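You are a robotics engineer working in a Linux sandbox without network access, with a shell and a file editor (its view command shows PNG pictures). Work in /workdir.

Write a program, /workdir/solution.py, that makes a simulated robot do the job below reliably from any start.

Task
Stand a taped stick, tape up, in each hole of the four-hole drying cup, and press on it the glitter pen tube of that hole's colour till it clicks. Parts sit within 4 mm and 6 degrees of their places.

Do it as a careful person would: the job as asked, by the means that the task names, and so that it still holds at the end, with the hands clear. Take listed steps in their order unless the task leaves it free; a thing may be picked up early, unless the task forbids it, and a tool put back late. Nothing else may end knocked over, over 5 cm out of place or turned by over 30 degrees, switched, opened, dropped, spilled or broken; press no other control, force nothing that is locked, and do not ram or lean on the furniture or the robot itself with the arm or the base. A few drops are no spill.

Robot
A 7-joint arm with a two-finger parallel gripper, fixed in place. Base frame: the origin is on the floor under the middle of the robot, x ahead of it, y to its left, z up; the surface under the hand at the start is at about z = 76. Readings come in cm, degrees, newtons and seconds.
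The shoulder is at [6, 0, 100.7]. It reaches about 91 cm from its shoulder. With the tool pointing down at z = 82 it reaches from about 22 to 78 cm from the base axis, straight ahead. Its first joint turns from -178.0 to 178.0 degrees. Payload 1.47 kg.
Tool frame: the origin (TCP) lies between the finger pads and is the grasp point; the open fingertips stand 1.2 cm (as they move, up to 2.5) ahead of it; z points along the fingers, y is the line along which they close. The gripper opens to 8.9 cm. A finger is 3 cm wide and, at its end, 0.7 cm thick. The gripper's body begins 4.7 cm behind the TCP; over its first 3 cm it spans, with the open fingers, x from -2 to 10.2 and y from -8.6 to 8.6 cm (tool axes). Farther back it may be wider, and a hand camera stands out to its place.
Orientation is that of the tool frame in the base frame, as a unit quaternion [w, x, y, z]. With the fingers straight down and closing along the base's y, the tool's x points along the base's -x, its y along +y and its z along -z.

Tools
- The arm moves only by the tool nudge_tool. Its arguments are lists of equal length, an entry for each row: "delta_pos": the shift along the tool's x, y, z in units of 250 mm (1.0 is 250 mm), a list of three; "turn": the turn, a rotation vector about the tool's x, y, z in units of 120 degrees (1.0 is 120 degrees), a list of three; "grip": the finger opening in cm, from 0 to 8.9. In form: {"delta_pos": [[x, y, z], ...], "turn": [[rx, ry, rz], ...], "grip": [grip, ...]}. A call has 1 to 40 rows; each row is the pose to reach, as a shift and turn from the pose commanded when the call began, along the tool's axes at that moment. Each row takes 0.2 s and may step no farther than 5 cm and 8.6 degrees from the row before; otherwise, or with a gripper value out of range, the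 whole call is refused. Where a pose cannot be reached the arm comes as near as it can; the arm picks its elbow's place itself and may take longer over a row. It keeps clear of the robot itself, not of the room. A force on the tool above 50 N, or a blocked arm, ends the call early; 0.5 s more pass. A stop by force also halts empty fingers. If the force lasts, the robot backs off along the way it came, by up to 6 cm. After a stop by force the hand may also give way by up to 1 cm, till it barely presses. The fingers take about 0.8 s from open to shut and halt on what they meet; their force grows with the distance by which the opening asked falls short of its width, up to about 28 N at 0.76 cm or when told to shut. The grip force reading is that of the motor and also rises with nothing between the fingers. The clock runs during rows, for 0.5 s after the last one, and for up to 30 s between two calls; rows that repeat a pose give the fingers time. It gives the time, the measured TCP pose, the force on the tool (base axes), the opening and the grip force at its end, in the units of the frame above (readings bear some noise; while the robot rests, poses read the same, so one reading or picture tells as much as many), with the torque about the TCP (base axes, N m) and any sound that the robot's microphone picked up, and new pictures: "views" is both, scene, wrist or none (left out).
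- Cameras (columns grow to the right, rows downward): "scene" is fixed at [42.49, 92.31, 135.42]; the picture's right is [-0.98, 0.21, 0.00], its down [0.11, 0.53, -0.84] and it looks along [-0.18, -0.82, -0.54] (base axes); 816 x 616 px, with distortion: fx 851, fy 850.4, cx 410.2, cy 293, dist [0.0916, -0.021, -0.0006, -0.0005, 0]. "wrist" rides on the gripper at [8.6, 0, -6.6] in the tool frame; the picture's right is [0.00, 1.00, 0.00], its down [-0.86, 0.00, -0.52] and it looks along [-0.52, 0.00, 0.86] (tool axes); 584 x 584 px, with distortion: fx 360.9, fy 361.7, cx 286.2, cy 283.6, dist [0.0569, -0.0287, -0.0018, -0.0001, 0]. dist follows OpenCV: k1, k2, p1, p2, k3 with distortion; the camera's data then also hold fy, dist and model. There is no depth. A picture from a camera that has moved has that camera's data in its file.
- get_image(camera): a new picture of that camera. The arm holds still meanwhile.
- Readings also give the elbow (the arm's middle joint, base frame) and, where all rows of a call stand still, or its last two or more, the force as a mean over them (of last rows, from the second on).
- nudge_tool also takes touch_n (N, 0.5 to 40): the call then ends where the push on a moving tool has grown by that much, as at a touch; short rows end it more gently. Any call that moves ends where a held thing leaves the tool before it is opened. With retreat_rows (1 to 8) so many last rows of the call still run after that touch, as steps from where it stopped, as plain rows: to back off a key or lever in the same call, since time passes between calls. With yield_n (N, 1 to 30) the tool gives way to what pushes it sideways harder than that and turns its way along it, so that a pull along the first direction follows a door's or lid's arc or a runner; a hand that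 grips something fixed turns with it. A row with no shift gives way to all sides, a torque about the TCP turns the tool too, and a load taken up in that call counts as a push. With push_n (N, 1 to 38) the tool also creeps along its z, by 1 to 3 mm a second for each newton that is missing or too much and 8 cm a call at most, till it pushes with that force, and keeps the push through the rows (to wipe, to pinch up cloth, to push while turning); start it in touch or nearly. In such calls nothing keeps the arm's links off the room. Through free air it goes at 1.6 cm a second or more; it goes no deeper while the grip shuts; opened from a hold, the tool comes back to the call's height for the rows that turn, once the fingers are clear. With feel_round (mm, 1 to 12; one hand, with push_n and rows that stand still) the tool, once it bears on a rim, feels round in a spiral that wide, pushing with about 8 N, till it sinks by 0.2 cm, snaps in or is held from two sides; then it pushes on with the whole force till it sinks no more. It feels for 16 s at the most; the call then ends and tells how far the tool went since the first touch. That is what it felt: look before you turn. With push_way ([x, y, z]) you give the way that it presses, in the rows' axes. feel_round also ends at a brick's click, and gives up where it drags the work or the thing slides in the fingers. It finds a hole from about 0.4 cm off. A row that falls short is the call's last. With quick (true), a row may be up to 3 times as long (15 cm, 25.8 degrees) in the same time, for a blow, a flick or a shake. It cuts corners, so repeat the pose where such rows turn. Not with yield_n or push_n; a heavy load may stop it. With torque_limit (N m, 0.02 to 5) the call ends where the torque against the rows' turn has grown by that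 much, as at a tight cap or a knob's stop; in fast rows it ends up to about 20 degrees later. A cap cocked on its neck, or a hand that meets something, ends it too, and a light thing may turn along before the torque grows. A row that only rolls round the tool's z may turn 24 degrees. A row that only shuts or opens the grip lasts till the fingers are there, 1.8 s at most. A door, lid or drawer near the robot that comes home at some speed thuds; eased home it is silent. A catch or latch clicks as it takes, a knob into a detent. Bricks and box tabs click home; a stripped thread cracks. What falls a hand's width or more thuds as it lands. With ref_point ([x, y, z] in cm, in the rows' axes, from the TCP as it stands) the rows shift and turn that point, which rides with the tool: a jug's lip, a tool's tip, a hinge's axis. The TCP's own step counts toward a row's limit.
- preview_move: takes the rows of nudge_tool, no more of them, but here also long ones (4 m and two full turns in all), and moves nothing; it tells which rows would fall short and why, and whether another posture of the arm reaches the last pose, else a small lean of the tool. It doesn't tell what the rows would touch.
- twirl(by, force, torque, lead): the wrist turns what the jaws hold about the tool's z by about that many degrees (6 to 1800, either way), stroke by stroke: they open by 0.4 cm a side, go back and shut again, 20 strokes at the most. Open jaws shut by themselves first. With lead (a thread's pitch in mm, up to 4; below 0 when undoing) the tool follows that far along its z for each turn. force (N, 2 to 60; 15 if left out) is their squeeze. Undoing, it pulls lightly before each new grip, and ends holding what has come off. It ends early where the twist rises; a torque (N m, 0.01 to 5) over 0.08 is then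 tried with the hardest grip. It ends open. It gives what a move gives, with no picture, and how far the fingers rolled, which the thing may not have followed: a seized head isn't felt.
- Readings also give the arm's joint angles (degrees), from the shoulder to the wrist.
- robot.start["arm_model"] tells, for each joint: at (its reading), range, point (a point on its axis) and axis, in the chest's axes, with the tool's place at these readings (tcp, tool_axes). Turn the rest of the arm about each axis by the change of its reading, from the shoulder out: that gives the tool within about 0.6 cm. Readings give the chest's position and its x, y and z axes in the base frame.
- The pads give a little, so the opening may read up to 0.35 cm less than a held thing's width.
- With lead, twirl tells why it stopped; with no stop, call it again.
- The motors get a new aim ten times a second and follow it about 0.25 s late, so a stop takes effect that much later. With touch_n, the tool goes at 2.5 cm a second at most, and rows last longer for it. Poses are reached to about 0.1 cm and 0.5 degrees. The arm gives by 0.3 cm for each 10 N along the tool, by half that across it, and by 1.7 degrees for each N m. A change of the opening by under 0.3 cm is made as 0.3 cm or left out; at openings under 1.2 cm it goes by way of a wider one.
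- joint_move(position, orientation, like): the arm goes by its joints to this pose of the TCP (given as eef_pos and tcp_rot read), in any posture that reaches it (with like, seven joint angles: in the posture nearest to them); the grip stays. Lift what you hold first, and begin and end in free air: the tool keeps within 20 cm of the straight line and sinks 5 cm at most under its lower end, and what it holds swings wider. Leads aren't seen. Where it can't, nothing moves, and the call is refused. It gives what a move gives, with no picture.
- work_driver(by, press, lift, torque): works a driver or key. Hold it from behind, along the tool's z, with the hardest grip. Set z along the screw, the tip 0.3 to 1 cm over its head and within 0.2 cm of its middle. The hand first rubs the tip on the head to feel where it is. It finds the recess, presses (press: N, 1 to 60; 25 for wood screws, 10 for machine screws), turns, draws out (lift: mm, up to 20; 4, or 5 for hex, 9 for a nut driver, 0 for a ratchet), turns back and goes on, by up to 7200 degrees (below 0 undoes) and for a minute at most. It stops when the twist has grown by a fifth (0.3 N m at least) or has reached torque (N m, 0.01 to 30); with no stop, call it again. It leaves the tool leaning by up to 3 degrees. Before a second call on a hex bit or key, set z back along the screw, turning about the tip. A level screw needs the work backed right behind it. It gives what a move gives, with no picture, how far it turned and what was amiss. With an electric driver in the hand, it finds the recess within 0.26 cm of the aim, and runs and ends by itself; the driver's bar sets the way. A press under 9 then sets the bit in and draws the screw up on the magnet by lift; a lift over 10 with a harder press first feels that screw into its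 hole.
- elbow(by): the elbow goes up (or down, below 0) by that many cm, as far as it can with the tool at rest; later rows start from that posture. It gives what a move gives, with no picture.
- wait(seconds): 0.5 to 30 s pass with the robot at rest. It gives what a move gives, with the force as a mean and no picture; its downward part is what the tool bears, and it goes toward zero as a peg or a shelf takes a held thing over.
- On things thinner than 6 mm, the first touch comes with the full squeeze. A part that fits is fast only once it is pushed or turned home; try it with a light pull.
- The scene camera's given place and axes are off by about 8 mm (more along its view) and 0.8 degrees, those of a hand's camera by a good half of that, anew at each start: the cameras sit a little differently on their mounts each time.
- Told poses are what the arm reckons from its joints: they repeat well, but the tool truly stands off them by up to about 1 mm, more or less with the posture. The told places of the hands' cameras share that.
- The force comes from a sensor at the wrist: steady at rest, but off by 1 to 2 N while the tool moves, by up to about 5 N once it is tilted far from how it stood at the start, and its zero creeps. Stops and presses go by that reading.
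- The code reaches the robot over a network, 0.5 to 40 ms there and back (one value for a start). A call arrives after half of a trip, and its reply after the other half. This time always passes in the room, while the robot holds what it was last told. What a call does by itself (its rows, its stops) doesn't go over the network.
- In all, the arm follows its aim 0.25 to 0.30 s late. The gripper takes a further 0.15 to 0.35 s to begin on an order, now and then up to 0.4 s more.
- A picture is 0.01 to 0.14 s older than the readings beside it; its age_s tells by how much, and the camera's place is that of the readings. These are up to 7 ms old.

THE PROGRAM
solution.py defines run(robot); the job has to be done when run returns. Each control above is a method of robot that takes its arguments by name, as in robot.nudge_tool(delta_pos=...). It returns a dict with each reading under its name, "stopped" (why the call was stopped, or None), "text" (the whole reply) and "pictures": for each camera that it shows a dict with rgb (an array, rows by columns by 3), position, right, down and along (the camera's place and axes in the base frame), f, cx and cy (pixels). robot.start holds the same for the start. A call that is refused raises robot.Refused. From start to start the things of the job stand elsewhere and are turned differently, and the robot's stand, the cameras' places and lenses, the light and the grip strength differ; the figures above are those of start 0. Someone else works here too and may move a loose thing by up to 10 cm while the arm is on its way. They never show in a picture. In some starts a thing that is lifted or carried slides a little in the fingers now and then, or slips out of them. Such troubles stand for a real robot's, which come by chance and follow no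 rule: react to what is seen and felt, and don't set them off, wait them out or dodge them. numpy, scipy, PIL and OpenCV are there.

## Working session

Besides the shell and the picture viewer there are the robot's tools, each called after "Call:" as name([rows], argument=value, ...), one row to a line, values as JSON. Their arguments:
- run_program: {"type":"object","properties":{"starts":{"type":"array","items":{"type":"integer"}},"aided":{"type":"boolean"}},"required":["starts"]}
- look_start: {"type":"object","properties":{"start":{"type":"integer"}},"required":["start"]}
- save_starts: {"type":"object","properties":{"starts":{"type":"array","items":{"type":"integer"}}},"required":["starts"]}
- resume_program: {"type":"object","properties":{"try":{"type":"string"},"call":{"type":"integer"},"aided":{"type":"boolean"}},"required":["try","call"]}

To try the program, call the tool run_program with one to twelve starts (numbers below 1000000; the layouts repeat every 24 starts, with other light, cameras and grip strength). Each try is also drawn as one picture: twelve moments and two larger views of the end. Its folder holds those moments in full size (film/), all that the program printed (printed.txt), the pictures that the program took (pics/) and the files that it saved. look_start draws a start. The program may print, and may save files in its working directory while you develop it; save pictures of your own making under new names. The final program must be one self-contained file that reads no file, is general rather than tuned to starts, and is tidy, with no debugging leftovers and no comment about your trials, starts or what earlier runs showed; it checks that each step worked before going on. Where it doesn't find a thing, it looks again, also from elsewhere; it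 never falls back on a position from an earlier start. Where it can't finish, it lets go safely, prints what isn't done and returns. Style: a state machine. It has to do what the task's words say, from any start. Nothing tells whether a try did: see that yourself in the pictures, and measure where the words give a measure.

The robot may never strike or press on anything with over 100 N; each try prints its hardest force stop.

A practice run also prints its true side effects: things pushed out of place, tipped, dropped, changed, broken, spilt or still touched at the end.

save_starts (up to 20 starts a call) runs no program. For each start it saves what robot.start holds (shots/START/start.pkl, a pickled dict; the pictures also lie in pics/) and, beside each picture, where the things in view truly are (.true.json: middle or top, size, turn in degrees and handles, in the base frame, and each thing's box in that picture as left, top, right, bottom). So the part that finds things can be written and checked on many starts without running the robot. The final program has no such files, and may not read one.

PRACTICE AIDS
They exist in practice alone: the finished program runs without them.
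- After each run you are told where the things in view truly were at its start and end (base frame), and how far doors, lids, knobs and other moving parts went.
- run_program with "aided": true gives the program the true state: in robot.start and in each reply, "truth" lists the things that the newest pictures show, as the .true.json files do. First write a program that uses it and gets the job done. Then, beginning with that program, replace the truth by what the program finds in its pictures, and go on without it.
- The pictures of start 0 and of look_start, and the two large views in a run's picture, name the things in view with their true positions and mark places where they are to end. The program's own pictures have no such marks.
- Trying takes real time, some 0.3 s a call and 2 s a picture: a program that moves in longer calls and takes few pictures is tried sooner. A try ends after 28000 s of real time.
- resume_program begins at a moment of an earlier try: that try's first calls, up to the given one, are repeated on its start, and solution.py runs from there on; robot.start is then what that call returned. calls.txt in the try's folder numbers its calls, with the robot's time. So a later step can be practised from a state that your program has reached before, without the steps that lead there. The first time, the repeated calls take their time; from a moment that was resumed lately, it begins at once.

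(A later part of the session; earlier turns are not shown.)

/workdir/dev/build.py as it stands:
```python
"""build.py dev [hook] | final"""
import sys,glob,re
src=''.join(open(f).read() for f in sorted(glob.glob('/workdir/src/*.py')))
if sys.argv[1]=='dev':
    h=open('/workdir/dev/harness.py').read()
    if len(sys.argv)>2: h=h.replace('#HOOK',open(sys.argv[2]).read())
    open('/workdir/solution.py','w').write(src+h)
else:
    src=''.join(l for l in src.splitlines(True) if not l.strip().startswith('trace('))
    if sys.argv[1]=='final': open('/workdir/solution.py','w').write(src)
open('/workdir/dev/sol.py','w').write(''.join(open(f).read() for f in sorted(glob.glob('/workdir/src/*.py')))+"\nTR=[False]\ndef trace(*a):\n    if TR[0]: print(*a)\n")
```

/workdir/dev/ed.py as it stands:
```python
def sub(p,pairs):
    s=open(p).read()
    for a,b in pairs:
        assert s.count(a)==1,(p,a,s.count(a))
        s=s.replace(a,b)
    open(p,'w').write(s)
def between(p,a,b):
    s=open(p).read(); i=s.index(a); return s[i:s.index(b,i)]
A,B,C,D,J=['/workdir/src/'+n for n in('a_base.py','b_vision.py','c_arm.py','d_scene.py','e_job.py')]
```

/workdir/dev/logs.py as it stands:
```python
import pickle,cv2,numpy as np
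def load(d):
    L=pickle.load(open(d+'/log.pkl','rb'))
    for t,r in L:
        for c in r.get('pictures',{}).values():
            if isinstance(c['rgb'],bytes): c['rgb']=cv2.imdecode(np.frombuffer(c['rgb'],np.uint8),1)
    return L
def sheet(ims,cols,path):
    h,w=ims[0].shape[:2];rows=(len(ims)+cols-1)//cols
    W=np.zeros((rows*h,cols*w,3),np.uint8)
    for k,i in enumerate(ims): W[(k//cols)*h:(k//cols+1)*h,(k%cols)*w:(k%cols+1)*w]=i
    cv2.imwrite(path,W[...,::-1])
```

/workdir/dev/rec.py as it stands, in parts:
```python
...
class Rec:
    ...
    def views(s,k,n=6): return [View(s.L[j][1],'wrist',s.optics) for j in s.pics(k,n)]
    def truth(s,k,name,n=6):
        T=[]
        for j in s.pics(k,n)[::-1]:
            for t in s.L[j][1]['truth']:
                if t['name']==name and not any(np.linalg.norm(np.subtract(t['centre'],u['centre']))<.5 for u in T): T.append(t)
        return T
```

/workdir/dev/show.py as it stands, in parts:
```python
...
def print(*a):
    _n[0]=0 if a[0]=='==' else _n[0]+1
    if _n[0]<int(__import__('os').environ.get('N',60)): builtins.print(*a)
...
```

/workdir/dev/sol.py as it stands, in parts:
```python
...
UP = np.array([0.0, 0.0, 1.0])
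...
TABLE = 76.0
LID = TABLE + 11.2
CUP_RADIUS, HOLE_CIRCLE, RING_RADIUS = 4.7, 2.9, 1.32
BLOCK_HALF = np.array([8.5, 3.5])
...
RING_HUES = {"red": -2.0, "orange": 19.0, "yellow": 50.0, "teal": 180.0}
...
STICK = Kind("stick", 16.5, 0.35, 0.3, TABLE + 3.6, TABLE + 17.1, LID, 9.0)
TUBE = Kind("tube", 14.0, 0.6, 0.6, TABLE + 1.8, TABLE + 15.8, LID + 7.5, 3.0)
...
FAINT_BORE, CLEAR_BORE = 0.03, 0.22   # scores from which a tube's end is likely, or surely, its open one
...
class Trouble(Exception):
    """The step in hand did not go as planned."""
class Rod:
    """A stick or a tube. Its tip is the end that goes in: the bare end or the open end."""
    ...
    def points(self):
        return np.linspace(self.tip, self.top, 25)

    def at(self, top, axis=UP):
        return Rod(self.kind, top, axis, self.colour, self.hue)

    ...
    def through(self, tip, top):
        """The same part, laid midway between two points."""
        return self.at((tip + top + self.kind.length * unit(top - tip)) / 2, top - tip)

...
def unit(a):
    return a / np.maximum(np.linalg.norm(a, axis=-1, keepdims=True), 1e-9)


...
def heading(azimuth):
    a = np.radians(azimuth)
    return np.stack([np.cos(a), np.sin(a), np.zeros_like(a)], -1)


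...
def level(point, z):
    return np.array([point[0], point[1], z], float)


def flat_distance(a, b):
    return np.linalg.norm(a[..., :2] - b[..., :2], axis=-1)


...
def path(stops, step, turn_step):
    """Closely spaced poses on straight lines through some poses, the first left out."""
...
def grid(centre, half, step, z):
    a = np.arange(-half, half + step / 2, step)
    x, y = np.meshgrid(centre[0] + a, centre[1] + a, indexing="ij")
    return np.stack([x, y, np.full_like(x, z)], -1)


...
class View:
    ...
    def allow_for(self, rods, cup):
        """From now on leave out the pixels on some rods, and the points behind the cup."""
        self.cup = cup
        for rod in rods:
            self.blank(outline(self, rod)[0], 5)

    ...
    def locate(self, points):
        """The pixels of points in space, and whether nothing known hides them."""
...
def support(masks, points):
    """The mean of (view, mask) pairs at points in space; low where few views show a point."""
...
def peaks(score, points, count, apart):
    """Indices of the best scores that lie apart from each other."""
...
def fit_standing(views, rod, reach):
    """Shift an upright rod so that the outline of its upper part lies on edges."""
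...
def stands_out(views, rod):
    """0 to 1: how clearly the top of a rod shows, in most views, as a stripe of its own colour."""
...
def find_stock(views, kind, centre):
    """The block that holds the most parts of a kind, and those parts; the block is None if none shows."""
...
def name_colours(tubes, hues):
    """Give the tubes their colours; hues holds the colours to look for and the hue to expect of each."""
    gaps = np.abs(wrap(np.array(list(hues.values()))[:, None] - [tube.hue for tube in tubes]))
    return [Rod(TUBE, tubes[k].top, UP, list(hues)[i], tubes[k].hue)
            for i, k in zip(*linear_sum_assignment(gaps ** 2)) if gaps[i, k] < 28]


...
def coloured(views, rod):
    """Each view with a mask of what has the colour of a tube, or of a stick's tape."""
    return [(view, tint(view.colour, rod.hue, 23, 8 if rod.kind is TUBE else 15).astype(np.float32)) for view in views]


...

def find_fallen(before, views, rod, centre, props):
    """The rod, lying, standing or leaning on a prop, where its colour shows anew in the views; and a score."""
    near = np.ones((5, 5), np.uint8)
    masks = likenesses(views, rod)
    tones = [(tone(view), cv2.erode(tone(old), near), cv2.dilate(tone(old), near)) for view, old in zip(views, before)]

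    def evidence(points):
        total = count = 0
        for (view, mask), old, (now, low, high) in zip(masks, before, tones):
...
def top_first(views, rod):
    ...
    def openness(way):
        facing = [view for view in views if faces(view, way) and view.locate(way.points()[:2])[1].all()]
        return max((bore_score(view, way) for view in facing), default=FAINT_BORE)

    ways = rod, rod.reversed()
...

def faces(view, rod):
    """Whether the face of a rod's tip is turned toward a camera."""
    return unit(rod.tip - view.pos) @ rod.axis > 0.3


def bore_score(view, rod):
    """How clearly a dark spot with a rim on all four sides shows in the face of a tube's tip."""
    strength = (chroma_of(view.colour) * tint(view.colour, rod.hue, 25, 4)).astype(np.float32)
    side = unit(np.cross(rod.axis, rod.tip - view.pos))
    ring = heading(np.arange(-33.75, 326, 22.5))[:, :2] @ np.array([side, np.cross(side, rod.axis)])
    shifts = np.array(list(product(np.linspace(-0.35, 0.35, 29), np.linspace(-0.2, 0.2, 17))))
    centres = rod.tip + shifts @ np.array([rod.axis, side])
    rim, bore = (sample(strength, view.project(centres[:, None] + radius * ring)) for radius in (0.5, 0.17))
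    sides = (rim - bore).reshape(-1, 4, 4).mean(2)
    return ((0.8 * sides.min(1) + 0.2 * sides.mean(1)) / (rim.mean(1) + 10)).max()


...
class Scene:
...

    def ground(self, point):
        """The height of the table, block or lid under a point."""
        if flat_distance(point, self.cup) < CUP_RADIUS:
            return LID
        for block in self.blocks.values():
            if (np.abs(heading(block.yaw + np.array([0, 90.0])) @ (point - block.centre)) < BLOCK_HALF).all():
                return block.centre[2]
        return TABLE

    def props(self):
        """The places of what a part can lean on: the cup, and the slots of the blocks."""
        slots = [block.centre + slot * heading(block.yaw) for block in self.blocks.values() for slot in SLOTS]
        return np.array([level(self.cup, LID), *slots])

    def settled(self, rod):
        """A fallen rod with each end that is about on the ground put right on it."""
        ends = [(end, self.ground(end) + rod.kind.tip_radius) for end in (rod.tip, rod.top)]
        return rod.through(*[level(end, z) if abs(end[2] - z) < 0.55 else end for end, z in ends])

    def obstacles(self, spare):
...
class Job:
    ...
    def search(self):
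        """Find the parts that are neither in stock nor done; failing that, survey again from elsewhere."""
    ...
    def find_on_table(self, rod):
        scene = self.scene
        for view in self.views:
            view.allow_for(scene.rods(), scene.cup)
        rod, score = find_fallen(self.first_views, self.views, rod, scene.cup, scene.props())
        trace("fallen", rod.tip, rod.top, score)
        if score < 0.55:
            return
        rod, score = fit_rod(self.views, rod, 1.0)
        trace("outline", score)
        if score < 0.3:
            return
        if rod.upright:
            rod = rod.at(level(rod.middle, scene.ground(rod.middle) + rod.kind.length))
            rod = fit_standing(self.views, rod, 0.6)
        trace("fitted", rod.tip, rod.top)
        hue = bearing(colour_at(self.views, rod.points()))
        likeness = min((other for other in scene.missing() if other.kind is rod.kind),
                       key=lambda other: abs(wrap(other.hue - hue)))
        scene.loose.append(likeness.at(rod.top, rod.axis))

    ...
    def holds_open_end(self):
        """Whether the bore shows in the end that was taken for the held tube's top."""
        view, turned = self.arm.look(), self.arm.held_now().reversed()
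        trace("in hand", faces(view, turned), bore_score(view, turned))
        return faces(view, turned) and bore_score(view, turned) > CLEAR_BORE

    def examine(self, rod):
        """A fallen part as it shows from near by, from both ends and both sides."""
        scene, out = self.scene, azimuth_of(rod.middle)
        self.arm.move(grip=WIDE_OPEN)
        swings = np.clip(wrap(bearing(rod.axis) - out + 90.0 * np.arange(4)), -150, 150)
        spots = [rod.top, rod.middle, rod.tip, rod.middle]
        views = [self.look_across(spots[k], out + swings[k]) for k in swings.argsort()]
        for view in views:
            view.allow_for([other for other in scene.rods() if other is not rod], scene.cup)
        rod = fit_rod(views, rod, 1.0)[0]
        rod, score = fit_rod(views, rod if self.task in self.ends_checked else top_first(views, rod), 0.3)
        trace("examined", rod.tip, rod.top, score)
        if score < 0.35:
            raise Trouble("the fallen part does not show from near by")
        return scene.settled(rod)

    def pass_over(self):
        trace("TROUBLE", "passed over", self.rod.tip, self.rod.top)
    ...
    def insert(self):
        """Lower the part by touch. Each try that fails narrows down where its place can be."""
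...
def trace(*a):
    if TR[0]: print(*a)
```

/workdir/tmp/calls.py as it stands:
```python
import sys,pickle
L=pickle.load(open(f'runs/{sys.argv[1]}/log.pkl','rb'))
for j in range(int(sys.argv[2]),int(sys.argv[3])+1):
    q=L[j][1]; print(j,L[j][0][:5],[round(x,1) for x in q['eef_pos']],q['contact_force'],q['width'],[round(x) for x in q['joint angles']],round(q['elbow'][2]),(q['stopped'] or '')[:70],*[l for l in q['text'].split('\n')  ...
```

Call:
run_program(starts=[44,51,52,54,55,57], aided=true)

```text
start 44: the program ran to its end; ended at 1236 s after 712 calls; force stops 0; side effects: none; picture: runs/030_start44/film.png
truly, at the start (base frame, cm): four-hole drying cup middle [47.1, 50.1, 81.6], turned -78.0 degrees; taped stick middle [30.4, 68.6, 84.8], turned -71.0 degrees; taped stick middle [31.8, 64.7, 84.8], turned -71.0 degrees; taped stick middle [33.2, 60.7, 84.8], turned -71.0 degrees; taped stick middle [34.6, 56.7, 84.8], turned -71.0 degrees; glitter pen tube middle [57.9, 32.6, 84.8], turned -38.0 degrees; glitter pen tube middle [51.3, 37.8, 84.8], turned -38.0 degrees; glitter pen tube middle [61.2, 30.0, 84.8], turned -38.0 degrees; glitter pen tube middle [54.6, 35.2, 84.8], turned -38.0 degrees
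truly, at the end (base frame, cm): four-hole drying cup middle [47.1, 50.1, 81.6], turned -78.0 degrees; taped stick middle [45.4, 47.6, 86.4], turned -88.0 degrees; taped stick middle [44.6, 51.6, 86.4], turned -100.0 degrees; taped stick middle [49.5, 48.5, 86.4], turned -88.0 degrees; taped stick middle [48.6, 52.4, 86.4], turned -83.0 degrees; glitter pen tube middle [48.6, 52.4, 98.7], turned 41.0 degrees; glitter pen tube middle [49.4, 48.5, 98.7], turned 45.0 degrees; glitter pen tube middle [45.4, 47.6, 98.7], turned -127.0 degrees; glitter pen tube middle [59.5, 45.2, 77.0], turned 145.0 degrees; stick block middle [32.5, 62.7, 77.8], turned -71.0 degrees; peg block middle [56.2, 33.9, 78.3], turned -39.0 degrees
truly, parts that move: scale tare button slides from 0 (shut) to 2 (open) mm: -0 at the start, -0 to -0 on the way, -0 at the end
CARRY: the part slipped out of the fingers
PICK_FALLEN: the fallen part does not show from near by
PICK: the fingers met something
PICK_FALLEN: the fallen part does not show from near by
PICK: the fingers met something
PICK: the fingers met something
CARRY: the part slipped out of the fingers
PICK_FALLEN: the fallen part does not show from near by
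PICK_FALLEN: the hand did not get to its place
PICK_FALLEN: the hand did not get to its place
Not done: tube of the yellow hole

start 51: the program ran to its end; ended at 495 s after 315 calls; force stops 0; side effects: none; picture: runs/030_start51/film.png
truly, at the start (base frame, cm): four-hole drying cup middle [54.8, 45.6, 81.6], turned 167.0 degrees; taped stick middle [34.7, 57.9, 84.8], turned -47.0 degrees; taped stick middle [37.6, 54.9, 84.8], turned -47.0 degrees; taped stick middle [40.4, 51.8, 84.8], turned -47.0 degrees; taped stick middle [43.3, 48.7, 84.8], turned -47.0 degrees; glitter pen tube middle [70.1, 26.1, 84.8], turned -32.0 degrees; glitter pen tube middle [62.9, 30.5, 84.8], turned -32.0 degrees; glitter pen tube middle [73.6, 23.9, 84.8], turned -32.0 degrees; glitter pen tube middle [66.5, 28.3, 84.8], turned -32.0 degrees; stick block middle [39.0, 53.3, 77.8], turned -47.0 degrees
truly, at the end (base frame, cm): four-hole drying cup middle [54.8, 45.6, 81.6], turned 167.0 degrees; taped stick middle [52.3, 44.0, 86.4], turned -66.0 degrees; taped stick middle [53.1, 48.0, 86.4], turned -108.0 degrees; taped stick middle [56.3, 43.1, 86.4], turned -78.0 degrees; taped stick middle [57.2, 47.1, 86.4], turned -62.0 degrees; glitter pen tube middle [56.3, 43.1, 98.7], turned 2.0 degrees; glitter pen tube middle [52.3, 44.0, 98.7], turned -70.0 degrees; glitter pen tube middle [53.1, 48.0, 98.7], turned 27.0 degrees; glitter pen tube middle [57.2, 47.1, 98.7], turned 31.0 degrees; stick block middle [39.0, 53.3, 77.8], turned -47.0 degrees
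truly, parts that move: scale tare button slides from 0 (shut) to 2 (open) mm: -0 at the start, -0 to -0 on the way, -0 at the end
CARRY: the part slipped out of the fingers
All four sticks stand in the cup with their tubes on.

start 52: the program ran to its end; ended at 646 s after 368 calls; force stops 0; side effects: none; picture: runs/030_start52/film.png
truly, at the start (base frame, cm): four-hole drying cup middle [58.0, 39.8, 81.6], turned 106.0 degrees; taped stick middle [36.5, 51.2, 84.8], turned -24.0 degrees; taped stick middle [40.3, 49.5, 84.8], turned -24.0 degrees; taped stick middle [44.2, 47.8, 84.8], turned -24.0 degrees; taped stick middle [48.0, 46.2, 84.8], turned -24.0 degrees; glitter pen tube middle [64.9, 17.4, 84.8], turned -65.0 degrees; glitter pen tube middle [61.3, 25.0, 84.8], turned -65.0 degrees; glitter pen tube middle [66.7, 13.6, 84.8], turned -65.0 degrees; glitter pen tube middle [63.1, 21.2, 84.8], turned -65.0 degrees; peg block middle [64.0, 19.3, 78.3], turned -65.0 degrees
truly, at the end (base frame, cm): four-hole drying cup middle [58.0, 39.8, 81.6], turned 106.0 degrees; taped stick middle [56.5, 37.2, 86.4], turned -45.0 degrees; taped stick middle [55.4, 41.2, 86.4], turned -68.0 degrees; taped stick middle [60.5, 38.4, 86.4], turned -84.0 degrees; taped stick middle [59.3, 42.3, 86.4], turned -77.0 degrees; glitter pen tube middle [56.5, 37.2, 98.7], turned 2.0 degrees; glitter pen tube middle [55.4, 41.2, 98.7], turned -45.0 degrees; glitter pen tube middle [59.3, 42.3, 98.7], turned -113.0 degrees; glitter pen tube middle [60.5, 38.4, 98.7], turned 76.0 degrees; stick block middle [42.3, 48.6, 77.8], turned -23.0 degrees
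truly, parts that move: scale tare button slides from 0 (shut) to 2 (open) mm: -0 at the start, -0 to -0 on the way, -0 at the end
CARRY: the part slipped out of the fingers
All four sticks stand in the cup with their tubes on.

start 54: the program ran to its end; ended at 901 s after 634 calls; force stops 0; side effects: none; picture: runs/030_start54/film.png
truly, at the start (base frame, cm): four-hole drying cup middle [53.1, 35.7, 81.6], turned 161.0 degrees; taped stick middle [38.9, 55.9, 84.8], turned -63.0 degrees; taped stick middle [40.8, 52.2, 84.8], turned -63.0 degrees; taped stick middle [42.8, 48.4, 84.8], turned -63.0 degrees; taped stick middle [44.7, 44.7, 84.8], turned -63.0 degrees; glitter pen tube middle [74.2, 25.2, 84.8], turned -32.0 degrees; glitter pen tube middle [67.1, 29.7, 84.8], turned -32.0 degrees; glitter pen tube middle [77.8, 23.0, 84.8], turned -32.0 degrees; glitter pen tube middle [70.7, 27.5, 84.8], turned -32.0 degrees
truly, at the end (base frame, cm): four-hole drying cup middle [53.1, 35.7, 81.6], turned 161.0 degrees; taped stick middle [50.5, 34.5, 86.4], turned -85.0 degrees; taped stick middle [51.9, 38.3, 86.4], turned -111.0 degrees; taped stick middle [54.3, 33.1, 86.4], turned -80.0 degrees; taped stick middle [55.7, 37.0, 86.4], turned -73.0 degrees; glitter pen tube middle [54.3, 33.1, 98.7], turned 36.0 degrees; glitter pen tube middle [50.4, 34.5, 98.7], turned -65.0 degrees; glitter pen tube middle [60.8, 18.2, 76.6], turned 50.0 degrees; glitter pen tube middle [55.7, 37.0, 98.7], turned 28.0 degrees; stick block middle [41.8, 50.3, 77.8], turned -63.0 degrees
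truly, parts that move: scale tare button slides from 0 (shut) to 2 (open) mm: -0 at the start, -0 to -0 on the way, -0 at the end; bottle tip cap turns from 0 (shut) to 100 (open) degrees: 72 at the start, 72 to 72 on the way, 72 at the end
CARRY: the part slipped out of the fingers
INSERT: the part did not go in
INSERT: the part did not go in
INSERT: the part did not go in
INSERT: the part did not go in
INSERT: the part did not go in
CARRY: the part slipped out of the fingers
Not done: tube of the red hole

start 55: the program ran to its end; ended at 589 s after 363 calls; force stops 0; side effects: none; picture: runs/030_start55/film.png
truly, at the start (base frame, cm): four-hole drying cup middle [45.7, 35.5, 81.6], turned 71.0 degrees; taped stick middle [30.6, 52.6, 84.8], turned -46.0 degrees; taped stick middle [33.6, 49.6, 84.8], turned -46.0 degrees; taped stick middle [36.5, 46.6, 84.8], turned -46.0 degrees; taped stick middle [39.5, 43.6, 84.8], turned -46.0 degrees; glitter pen tube middle [64.5, 17.7, 84.8], turned -32.0 degrees; glitter pen tube middle [57.4, 22.2, 84.8], turned -32.0 degrees; glitter pen tube middle [68.1, 15.4, 84.8], turned -32.0 degrees; glitter pen tube middle [61.0, 19.9, 84.8], turned -32.0 degrees; stick block middle [35.0, 48.1, 77.8], turned -46.0 degrees
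truly, at the end (base frame, cm): four-hole drying cup middle [45.7, 35.5, 81.6], turned 71.0 degrees; taped stick middle [43.1, 34.1, 86.4], turned -68.0 degrees; taped stick middle [44.3, 38.0, 86.4], turned -106.0 degrees; taped stick middle [46.9, 32.8, 86.4], turned -79.0 degrees; taped stick middle [48.2, 36.7, 86.4], turned -71.0 degrees; glitter pen tube middle [43.1, 34.2, 98.7], turned 11.0 degrees; glitter pen tube middle [44.3, 38.0, 98.7], turned 27.0 degrees; glitter pen tube middle [48.2, 36.7, 98.7], turned -56.0 degrees; glitter pen tube middle [46.9, 32.8, 98.7], turned 27.0 degrees; stick block middle [35.0, 48.1, 77.8], turned -45.0 degrees
truly, parts that move: scale tare button slides from 0 (shut) to 2 (open) mm: -0 at the start, -0 to -0 on the way, -0 at the end
CARRY: the part slipped out of the fingers
PICK: the part is not where it was
All four sticks stand in the cup with their tubes on.

start 57: the program ran to its end; ended at 559 s after 333 calls; force stops 0; side effects: none; picture: runs/030_start57/film.png
truly, at the start (base frame, cm): four-hole drying cup middle [50.5, 49.4, 81.6], turned -157.0 degrees; taped stick middle [27.5, 54.4, 84.8], turned -46.0 degrees; taped stick middle [30.5, 51.4, 84.8], turned -46.0 degrees; taped stick middle [33.4, 48.3, 84.8], turned -46.0 degrees; taped stick middle [36.3, 45.3, 84.8], turned -46.0 degrees; glitter pen tube middle [67.7, 29.9, 84.8], turned -24.0 degrees; glitter pen tube middle [60.0, 33.3, 84.8], turned -24.0 degrees; glitter pen tube middle [71.6, 28.2, 84.8], turned -24.0 degrees; glitter pen tube middle [63.9, 31.6, 84.8], turned -24.0 degrees; stick block middle [31.9, 49.8, 77.8], turned -46.0 degrees
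truly, at the end (base frame, cm): four-hole drying cup middle [50.5, 49.4, 81.6], turned -157.0 degrees; taped stick middle [49.4, 46.7, 86.4], turned -54.0 degrees; taped stick middle [47.9, 50.5, 86.5], turned -59.0 degrees; taped stick middle [53.2, 48.3, 86.4], turned -76.0 degrees; taped stick middle [51.6, 52.1, 86.4], turned -51.0 degrees; glitter pen tube middle [53.2, 48.3, 98.7], turned 59.0 degrees; glitter pen tube middle [49.4, 46.7, 98.7], turned -37.0 degrees; glitter pen tube middle [48.0, 50.3, 98.7], turned 168.0 degrees; glitter pen tube middle [51.6, 52.1, 98.7], turned 42.0 degrees; stick block middle [32.0, 49.8, 77.8], turned -46.0 degrees
truly, parts that move: scale tare button slides from 0 (shut) to 2 (open) mm: -0 at the start, -0 to -0 on the way, -0 at the end
CARRY: the part slipped out of the fingers
All four sticks stand in the cup with their tubes on.
```

```bash
cd /workdir && N=60 python dev/show.py runs/030_* | grep -v "probe \[" | cut -c1-150
```

```text
== runs/030_start44
189 ! the part slipped out of the fingers ('tube', 'yellow')
210 fitted [32.6 60.8 82.8] 0.63/0.33 | err [-12.01   9.17  -3.65] az 168 tilt 9.6 true yaw -100.0 tilt 0
210 PICK_FALLEN ('tube', 'yellow')
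225 examined [33.1 60.3 82. ] 0.22 | err [-11.54   8.73  -4.44] az -2 tilt 159.1 true yaw -100.0 tilt 0
225 ! the fallen part does not show from near  ('tube', 'yellow')
279 untangle [-114.1   -5.3  140.8   94.3    4.5   56.6   -2.8] [-116.7   31.6  156.9  113.8  -18.1   71.1   14.3]
296 ! the fingers met something ('tube', 'orange')
316 fitted [34.4 56.7 80.7] 0.67/0.31 | err [-10.15   5.11  -5.7 ] az 153 tilt 13.1 true yaw -100.0 tilt 0
316 PICK_FALLEN ('tube', 'yellow')
333 examined [35.4 56.5 80.8] 0.20 | err [-9.2   4.87 -5.59] az -37 tilt 168.3 true yaw -100.0 tilt 0
333 ! the fallen part does not show from near  ('tube', 'yellow')
372 fitted [27.2 68.5 87.1] 0.62/0.33 | err [-17.39  16.94   0.75] az -99 tilt 33.6 true yaw -100.0 tilt 0
381 ! the fingers met something ('tube', 'orange')
439 fitted [34.4 56.8 80.8] 0.64/0.31 | err [-10.2    5.15  -5.65] az 151 tilt 14.1 true yaw -100.0 tilt 0
448 ! the fingers met something ('tube', 'orange')
468 fitted [48.1 34.2 89.6] 0.57/0.32 | err [-3.19 -3.62  4.82] az -69 tilt 15.6 true yaw -39.0 tilt 0
480 ! the part slipped out of the fingers ('tube', 'red')
501 fitted [34.  56.9 82.3] 0.69/0.31 | err [-10.62   5.32  -4.1 ] az 153 tilt 13.4 true yaw -100.0 tilt 0
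501 PICK_FALLEN ('tube', 'red')
517 examined [62.1 35.  78.2] 0.61 | err [-0.01 -0.07  0.08] az 62 tilt 103.2 true yaw 142.0 tilt 103
517 side grasp 90 2.00 9.00
523 touched True 0.14
526 in hand False 0.00
543 pressed True 17.00
547 untangle [-117.6  -10.7  144.7  119.1  108.7   76.3 -129. ] [-115.4   28.5  169.3  113.7   -8.    69.5    6.3]
551 PICK_FALLEN ('tube', 'yellow')
568 examined [34. 57. 81.] 0.23 | err [-10.59   5.38  -5.43] az -26 tilt 150.6 true yaw -100.0 tilt 0
568 ! the fallen part does not show from near  ('tube', 'yellow')
588 PICK_FALLEN ('tube', 'yellow')
598 ! the hand did not get to its place ('tube', 'yellow')
633 untangle [-112.8   -5.6  139.1   94.1    5.3   56.7   -3.3] [-115.    31.6  155.6  113.3  -18.6   71.5   14.7]
641 PICK_FALLEN ('tube', 'yellow')
651 ! the hand did not get to its place ('tube', 'yellow')
705 STATE VERIFY None
710 END clock 1236.10 cpu 90.46
Not done: tube of the yellow hole
   tubes at end z: [77.0, 98.7, 98.7, 98.7, 98.7, 103.4, 103.4]
== runs/030_start51
189 ! the part slipped out of the fingers ('tube', 'red')
309 STATE VERIFY None
314 END clock 495.40 cpu 15.10
All four sticks stand in the cup with their tubes on.
   tubes at end z: [98.7, 98.7, 98.7, 98.7, 107.1, 107.2]
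== runs/030_start52
191 ! the part slipped out of the fingers ('tube', 'yellow')
212 PICK_FALLEN ('tube', 'yellow')
228 FLIPPED
228 examined [66.2 25.4 76.7] 0.76 | err [ 0.15 -0.15  0.12] az -61 tilt 89.8 true yaw -151.0 tilt 90
228 fetch 0 90 13.75 1
235 touched True 0.44
238 in hand False -0.30
238 STATE PUT_DOWN ('tube', 'yellow')
246 untangle [-147.2  -56.8  144.1   62.9   32.6   65.3 -101.7] [-132.5   31.2  156.7  113.3  -17.6   71.3   14.1]
247 PICK_FALLEN ('tube', 'yellow')
262 examined [73.  22.  76.7] 0.76 | err [ 0.02 -0.11  0.12] az -80 tilt 90.1 true yaw 10.0 tilt 90
262 side grasp 90 2.00 1.60
268 touched True 0.07
271 in hand True 0.11
288 pressed True 15.00
292 untangle [  64.7   17.2  -12.4  108.1 -103.8   65.9  128.8] [ 80.8 -34.  -28.7 113.3 -23.5  72.9  18.4]
362 STATE VERIFY None
367 END clock 646.10 cpu 24.14
All four sticks stand in the cup with their tubes on.
   tubes at end z: [98.7, 98.7, 98.7, 98.7, 107.2, 107.2]
== runs/030_start54
189 ! the part slipped out of the fingers ('tube', 'red')
210 PICK_FALLEN ('tube', 'red')
225 FLIPPED
225 examined [69.7 14.8 76.7] 0.60 | err [0.12 0.16 0.12] az 55 tilt 89.9 true yaw -35.0 tilt 90
225 side grasp 90 2.00 6.00
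231 touched True 0.19
234 in hand False 0.42
267 ! the part did not go in ('tube', 'red')
269 untangle [-115.5   -5.8  132.1  123.3  106.8   75.2 -128.7] [-107.1   17.9  157.    80.1  -11.4   91.4    8.1]
318 ! the part did not go in ('tube', 'red')
320 untangle [ -68.6   -6.7  128.4  122.5 -101.4   67.1  130.1] [-49.6  34.4 136.5  77.2 -42.5 104.   27.5]
378 ! the part did not go in ('tube', 'red')
380 untangle [-53.2 -14.  110.1 121.1 -97.1  60.6 130.9] [-37.6  40.5 137.9  75.8 -52.7 110.8  32.3]
   tubes at end z: [76.6, 98.7, 98.7, 98.7, 98.7, 98.7, 107.1, 107.2]
== runs/030_start55
193 ! the part slipped out of the fingers ('tube', 'orange')
221 ! the part is not where it was ('tube', 'orange')
244 PICK_FALLEN ('tube', 'orange')
260 examined [58.6 20.1 78.4] 0.69 | err [-0.01  0.06  0.02] az 77 tilt 90.0 true yaw 167.0 tilt 90
260 side grasp 90 2.00 1.60
265 touched True 0.09
268 in hand True 0.03
283 pressed True 12.80
287 untangle [  19.6   -5.7   49.4  133.6 -100.8   71.6  132.5] [ 64.3 -28.8 -12.2 113.9  -8.9  69.2   6.8]
357 STATE VERIFY None
362 END clock 589.40 cpu 23.51
All four sticks stand in the cup with their tubes on.
   tubes at end z: [98.7, 98.7, 98.7, 98.7, 98.7, 107.1, 107.1]
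== runs/030_start57
190 ! the part slipped out of the fingers ('tube', 'red')
213 PICK_FALLEN ('tube', 'red')
228 examined [62.8 24.  77.8] 0.69 | err [0.02 0.02 0.11] az 90 tilt 81.0 true yaw 177.0 tilt 81
228 side grasp 90 1.20 6.00
233 touched True -0.00
236 in hand True 0.09
252 pressed True 14.50
327 STATE VERIFY None
332 END clock 559.20 cpu 19.11
All four sticks stand in the cup with their tubes on.
   tubes at end z: [98.7, 98.7, 98.7, 98.7, 107.2, 107.3]
```

```bash
cd /workdir && python tmp/calls.py 030_start44 292 297; python - <<'E'
import sys; sys.path.insert(0,'dev')
from rec import *
R=Rec('runs/030_start44')
for k in (210,296,316,448): print(k,[(t['centre'],t['tilt'],t['yaw']) for t in R.truth(k,'glitter pen tube',9)])
V=R.views(R.surveys[1]); 
ims=[cv2.resize(v.rgb,(400,400),interpolation=cv2.INTER_AREA) for v in V]+[cv2.resize(v.rgb,(400,400),interpolation=cv2.INTER_AREA) for v in R.views(296,2)]
cv2.imwrite('tmp/v.png',np.vstack([np.hstack(ims[:4]),np.hstack(ims[4:])])[...,::-1].astype(np.uint8))
E
```

```text
292 nudge [50.5, 37.1, 100.8] [0.9, -1.0, 0.8] 2.92 [27, 3, 13, 116, -1, 36, 1] 130 
293 nudge [50.4, 37.1, 96.8] [0.7, -1.2, 0.9] 2.92 [27, 6, 13, 120, -2, 30, 2] 129 
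294 nudge [50.4, 37.1, 96.8] [0.7, -1.1, 0.8] 2.92 [27, 6, 13, 120, -2, 30, 2] 129 
295 nudge [51.2, 37.7, 95.3] [0.7, -1.0, 1.0] 2.92 [27, 9, 13, 118, -4, 28, 3] 129 
296 nudge [51.3, 37.8, 94.3] [0.8, -1.1, 1.3] 2.92 [28, 10, 13, 119, -4, 26, 3] 129 stopped in row 3: the force on the tool changed by as much as was aske
297 nudge [51.2, 37.7, 112.9] [0.9, -0.8, 0.7] 2.92 [26, 3, 14, 96, -1, 56, 1] 130 
210 [([48.6, 52.5, 98.7], 0, 41.0), ([51.3, 37.8, 84.8], 0, -39.0), ([61.1, 29.9, 84.8], 0, -39.0), ([53.3, 36.7, 84.8], 0, -81.0)]
296 [([48.6, 52.5, 98.7], 0, 41.0), ([51.3, 37.8, 84.8], 0, -39.0), ([61.1, 29.9, 84.8], 0, -39.0), ([53.3, 36.7, 84.8], 0, -81.0)]
316 [([48.6, 52.5, 98.7], 0, 41.0), ([51.3, 37.8, 84.8], 0, -39.0), ([61.1, 29.9, 84.8], 0, -39.0), ([53.3, 36.7, 84.8], 0, -81.0)]
448 [([48.6, 52.5, 98.7], 0, 41.0), ([51.3, 37.8, 84.8], 0, -39.0), ([61.1, 29.9, 84.8], 0, -39.0), ([53.3, 36.7, 84.8], 0, -81.0)]
```

View /workdir/tmp/v.png

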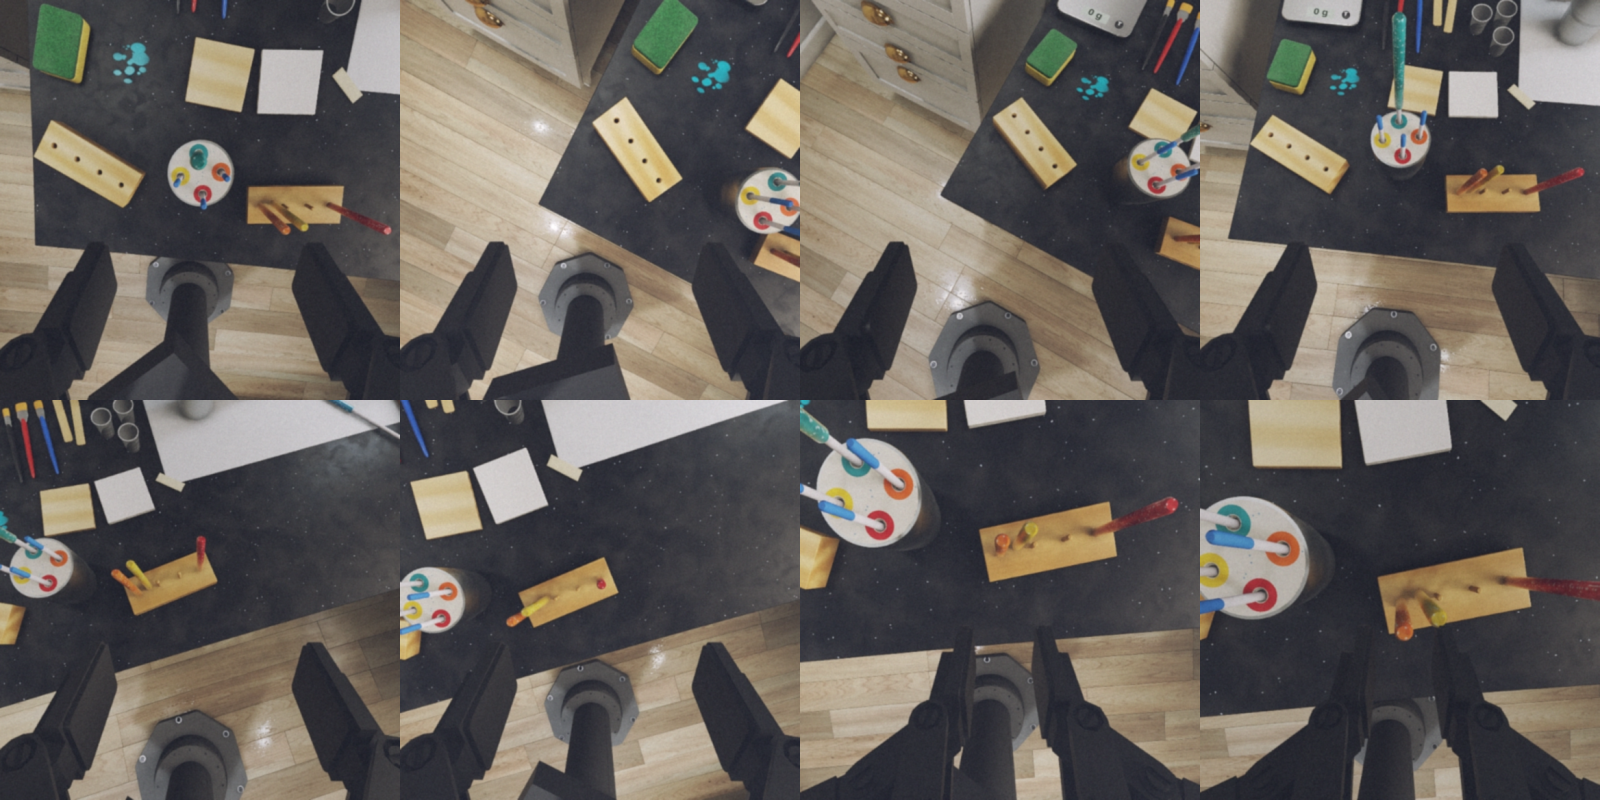

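```bash
cd /workdir && python dev/show.py -f runs/02[1-7]_* runs/030_* 2>/dev/null | grep " fitted " | python -c "
import sys,re,numpy as np
T=[];F=[]
for l in sys.stdin:
    m=re.search(r'\] ([\d.]+)/([\d.]+) \| err \[(.*?)\]',l)
    if not m: continue
    e=np.linalg.norm([float(x) for x in m[3].split()]); (T if e<2 else F).append((float(m[2]),float(m[1])))
print('true',sorted(T)[:16],len(T)); print('false',sorted(F))
"; cat tmp/tfall.py | head -50
```

```text
true [(0.35, 0.76), (0.4, 0.58), (0.47, 0.96), (0.49, 0.85), (0.49, 0.89), (0.54, 0.78), (0.57, 0.79), (0.58, 0.83), (0.66, 0.96), (0.68, 0.88), (0.69, 1.0), (0.73, 0.95), (0.73, 1.0), (0.74, 0.79), (0.78, 0.9), (0.8, 0.77)] 33
false [(0.33, 0.57), (0.42, 0.61), (0.42, 0.7), (0.46, 0.7), (0.47, 0.67), (0.48, 0.71), (0.49, 0.7), (0.51, 0.65), (0.51, 0.71)]
"""find_fallen on every survey of some runs, against the truth"""
import sys; sys.path.insert(0,'dev')
from rec import *
import time
for d in sys.argv[1:]:
    r=Rec(d); sc=Scene(); sc.cup=r.cup; B=r.views(r.surveys[0]); stock=[]
    for kind in (STICK,TUBE):
        b,rods=find_stock(B,kind,r.cup); sc.blocks[kind]=b; stock+=rods
    hues={x.colour:x.hue for x in name_colours([x for x in stock if x.kind is TUBE],RING_HUES)}
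    for v in B: v.allow_for(stock,sc.cup)
    out=[]
    for k in r.surveys[1:]:
        V=r.views(k); known=[]; fallen={STICK:[],TUBE:[]}
        for kind,name in((STICK,'taped stick'),(TUBE,'glitter pen tube')):
            for t in r.truth(k,name):
                c=np.array(t['centre']); home=t['tilt']<4 and (abs(c[2]-(86.4 if kind is STICK else 98.7))<.4 or any(np.linalg.norm(x.middle-c)<.7 for x in stock))
                if home: known.append(Rod(kind,c+kind.length/2*UP))
                elif c[2]>70: fallen[kind].append(c)
        for v in V: v.allow_for(known,sc.cup)
        res=''
        for kind,hs in((STICK,[TAPE_HUE]),(TUBE,list(hues.values()))):
            if not fallen[kind] and (kind is TUBE or '-n' not in __import__('os').environ.get('O','')): continue
            best=[]
            for h in hs:
                f,s=find_fallen(B,V,Rod(kind,[0,0,0],hue=h),r.cup,sc.props()); s2=0
                if s>.55: f,s2=fit_rod(V,f,1.)
                if s2>.3: best.append(('ok' if any(np.linalg.norm(f.middle-c)<1.2 for c in fallen[kind]) else 'FALSE')+'%.2f/%.2f'%(s,s2))
            res+=kind.name[0]+str(len(fallen[kind]))+':'+','.join(best)+' '
        if res: out.append(f'{k} {res}')
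    print(d[5:],'| '.join(out),flush=True)
```

```bash
cd /workdir && python - <<'E'
import sys; sys.path.insert(0,'dev')
from ed import *
sub(B,[('''def find_fallen(before, views, rod, centre, props):''','''def find_upright(views, rod, feet):
    """A tube where it has landed on its tip, at one of a grid of places; or None."""
    masks = coloured(views, rod)
    score = np.mean([support(masks, feet + (TUBE.length - down) * UP) for down in (0.3, 1.5, 3.0, 4.5)], 0)
    score -= cv2.blur(score, (11, 11))
    likely = [fit_standing(views, rod.at(feet[i] + TUBE.length * UP), 0.5) for i in peaks(score, feet, 4, 2.0)]
    best = max(likely, key=partial(stands_out, views))
    trace("upright", best.top, stands_out(views, best))
    return best if stands_out(views, best) > 0.6 else None


def find_fallen(before, views, rod, centre, props):'''),
])
sub(D,[(between(D,'    def ground(self, point):','    def props(self):'),'''    def ground(self, points):
        """The spots on the table, a block or the lid under some points."""
        z = np.where(flat_distance(points, self.cup) < CUP_RADIUS, LID, TABLE)
        for block in self.blocks.values():
            inside = np.abs((points - block.centre) @ heading(block.yaw + np.array([0, 90.0])).T) < BLOCK_HALF
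            z = np.where(inside.all(-1), block.centre[2], z)
        return np.concatenate([points[..., :2], z[..., None]], -1)

'''),
('''        ends = [(end, self.ground(end) + rod.kind.tip_radius) for end in (rod.tip, rod.top)]
        return rod.through(*[level(end, z) if abs(end[2] - z) < 0.55 else end for end, z in ends])
''','''        ends = [(end, self.ground(end) + rod.kind.tip_radius * UP) for end in (rod.tip, rod.top)]
        return rod.through(*[resting if abs(end[2] - resting[2]) < 0.55 else end for end, resting in ends])
''')])
sub(J,[('''        rod, score = find_fallen(self.first_views''','''        upright = rod.kind is TUBE and find_upright(self.views, rod, scene.ground(grid(scene.cup, 40, 0.4, TABLE)))
        if upright:
            scene.loose.append(upright)
            return
        rod, score = find_fallen(self.first_views'''),
('''            rod = rod.at(level(rod.middle, scene.ground(rod.middle) + rod.kind.length))
            rod = fit_standing(self.views, rod, 0.6)
''','''            rod = fit_standing(self.views, rod.at(scene.ground(rod.middle) + rod.kind.length * UP), 0.6)
'''),
('''        if score < 0.35:
            raise Trouble("the fallen part does not show from near by")
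''','''        if score < 0.35:
            for view in self.first_views:       # what misled the search is left out from now on
                view.allow_for([self.rod], view.cup)
            raise Trouble("the fallen part does not show from near by")
'''),
('''        return faces(view, turned) and bore_score(view, turned) > CLEAR_BORE
''','''        return bore_score(view, turned) > CLEAR_BORE
'''),
('''        trace("in hand", faces(view, turned), bore_score(view, turned))
''','''        trace("in hand", unit(turned.tip - view.pos) @ turned.axis, bore_score(view, turned))
'''),
])
sub(B,[('''        facing = [view for view in views if faces(view, way) and view.locate(way.points()[:2])[1].all()]
''','''        facing = [view for view in views
                  if unit(way.tip - view.pos) @ way.axis > 0.3 and view.locate(way.points()[:2])[1].all()]
'''),(between(B,'def faces(view, rod):','def bore_score'),'')])
E
python dev/build.py none
cat > tmp/tup.py <<'E'
import sys; sys.path.insert(0,'dev')
from rec import *
res=[]
for d in sys.argv[1:]:
    try: r=Rec(d)
    except Exception: continue
    if len(r.surveys)<2: continue
    sc=Scene(); sc.cup=r.cup; B=r.views(r.surveys[0]); stock=[]
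    for kind in (STICK,TUBE):
        b,rods=find_stock(B,kind,r.cup); sc.blocks[kind]=b; stock+=rods
    hues={x.colour:x.hue for x in name_colours([x for x in stock if x.kind is TUBE],RING_HUES)}
    for k in r.surveys[1:4]:
        V=r.views(k); known=[]; up=[]
        for kind,name in((STICK,'taped stick'),(TUBE,'glitter pen tube')):
            for t in r.truth(k,name):
                c=np.array(t['centre']); home=t['tilt']<4 and (abs(c[2]-(86.4 if kind is STICK else 98.7))<.8 or any(np.linalg.norm(x.middle-c)<.7 for x in stock))
                if home: known.append(Rod(kind,c+kind.length/2*UP))
                elif t['tilt']<4 and kind is TUBE: up.append(c)
        for v in V: v.allow_for(known,sc.cup)
        feet=sc.ground(grid(sc.cup,40,.4,TABLE)); S=[]
        import sol; sol.trace=lambda n,top,s:S.append((s,top))
        for h in hues.values(): sol.find_upright(V,Rod(TUBE,[0,0,0],hue=h),feet)
        T=[round(float(s),2) for s,top in S if any(np.linalg.norm(top-7*UP-c)<1.2 for c in up)]
        F=[(round(float(s),2),top.round()) for s,top in S if not any(np.linalg.norm(top-7*UP-c)<1.2 for c in up)]
        f=max(F,key=lambda x:x[0]); res.append(f[0])
        if up or f[0]>.45: print(d[5:],k,'up',up,T,'false',f,flush=True)
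print(np.sort(res)[-12:],len(res))
E
python tmp/tup.py runs/02[2-7]_* runs/030_*
```

```text
022_start72 374 up [] [] false (0.71, array([ 41.,  38., 101.]))Traceback (most recent call last):
  File "/workdir/tmp/tup.py", line 10, in <module>
    b,rods=find_stock(B,kind,r.cup); sc.blocks[kind]=b; stock+=rods
           ~~~~~~~~~~^^^^^^^^^^^^^^
  File "/workdir/dev/sol.py", line 571, in find_stock
    trace("slots", kind.name, block.centre, np.array([stands_out(views, rod) for rod in rods]))
    ~~~~~^^^^^^^^^^^^^^^^^^^^^^^^^^^^^^^^^^^^^^^^^^^^^^^^^^^^^^^^^^^^^^^^^^^^^^^^^^^^^^^^^^^^^^
TypeError: <lambda>() takes 3 positional arguments but 4 were given
```

```bash
cd /workdir && sed -i 's/sol.trace=lambda n,top,s:S.append((s,top))/sol.trace=lambda n,*a:n=="upright" and S.append((a[1],a[0]))/' tmp/tup.py && python tmp/tup.py runs/02[2-7]_* runs/030_* | sed 's/array//g'
```

```text
022_start72 374 up [] [] false (0.71, ([ 41.,  38., 101.]))
022_start79 347 up [] [] false (0.48, ([42., 14., 90.]))
022_start81 161 up [] [] false (0.58, ([64., 64., 90.]))
022_start81 275 up [] [] false (0.55, ([65., 31., 92.]))
023_start79 293 up [([50.5, 27.7, 83. ])] [0.79, 0.79] false (0.28, ([ 48.,  34., 101.]))
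023_start79 435 up [([38.8, 31.9, 83. ])] [0.72] false (0.53, ([42., 14., 90.]))
023_start81 370 up [([47.9, 39.2, 83. ])] [0.86, 0.87] false (0.41, ([57., 53., 90.]))
023_start81 389 up [([47.9, 39.2, 83. ])] [0.86, 0.86] false (0.48, ([48., 64., 90.]))
023_start81 411 up [([47.9, 39.2, 83. ])] [0.83, 0.83] false (0.76, ([ 54.,  50., 101.]))
024_start83 87 up [] [] false (0.53, ([34., 50., 94.]))
024_start83 193 up [] [] false (0.57, ([61., 61., 90.]))
024_start83 232 up [] [] false (0.63, ([56., 33., 92.]))
024_start84 225 up [] [] false (0.52, ([38., 34., 90.]))
024_start85 238 up [] [] false (0.49, ([62., 27., 92.]))
024_start86 88 up [] [] false (0.5, ([44., 39., 94.]))
024_start86 272 up [] [] false (0.81, ([ 57.,  35., 101.]))
024_start86 291 up [] [] false (0.49, ([70., 12., 90.]))
024_start87 192 up [] [] false (0.47, ([26., 43., 90.]))
024_start87 340 up [([61.7, 20.7, 84.8])] [0.82] false (0.5, ([26., 43., 90.]))
024_start88 84 up [] [] false (0.78, ([ 55.,  40., 101.]))
024_start88 104 up [] [] false (0.73, ([73., 56., 90.]))
024_start88 126 up [] [] false (0.5, ([34., 49., 94.]))
025_start83 87 up [] [] false (0.64, ([63., 61., 90.]))
025_start84 85 up [] [] false (0.58, ([48., 25., 92.]))
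025_start84 314 up [] [] false (0.73, ([ 45.,  49., 101.]))
025_start85 265 up [([62.2, 28.2, 83. ])] [0.76, 0.85] false (0.32, ([62., 23., 92.]))
025_start89 87 up [] [] false (0.67, ([31., 39., 90.]))
025_start89 106 up [] [] false (0.68, ([68., 52., 90.]))
025_start89 125 up [] [] false (0.52, ([32., 45., 94.]))
025_start90 84 up [] [] false (0.75, ([ 48.,  47., 101.]))
025_start90 104 up [] [] false (0.54, ([27., 58., 94.]))
025_start91 88 up [] [] false (0.54, ([48., 16., 90.]))
027_start109 205 up [] [] false (0.75, ([62., 26., 92.]))
030_start44 204 up [([53.3, 36.7, 84.8])] [] false (0.4, ([50., 40., 90.]))
030_start44 239 up [([53.3, 36.7, 84.8])] [0.6, 0.74] false (0.28, ([63., 66., 90.]))
030_start44 258 up [([53.3, 36.7, 84.8])] [0.52, 0.77] false (0.32, ([63., 66., 90.]))
030_start51 204 up [([67.8, 21.9, 83. ])] [0.81, 0.81] false (0.26, ([62., 55., 90.]))
030_start52 206 up [] [] false (0.56, ([ 57.,  42., 101.]))
030_start54 204 up [] [] false (0.61, ([ 56.,  36., 101.]))
030_start54 538 up [] [] false (0.78, ([ 53.,  35., 101.]))
030_start55 211 up [] [] false (0.79, ([ 49.,  38., 101.]))
030_start55 238 up [] [] false (0.65, ([61., 52., 90.]))
030_start57 207 up [] [] false (0.57, ([63., 64., 90.]))
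[0.67 0.68 0.71 0.73 0.73 0.75 0.75 0.76 0.78 0.78 0.79 0.81] 55
```

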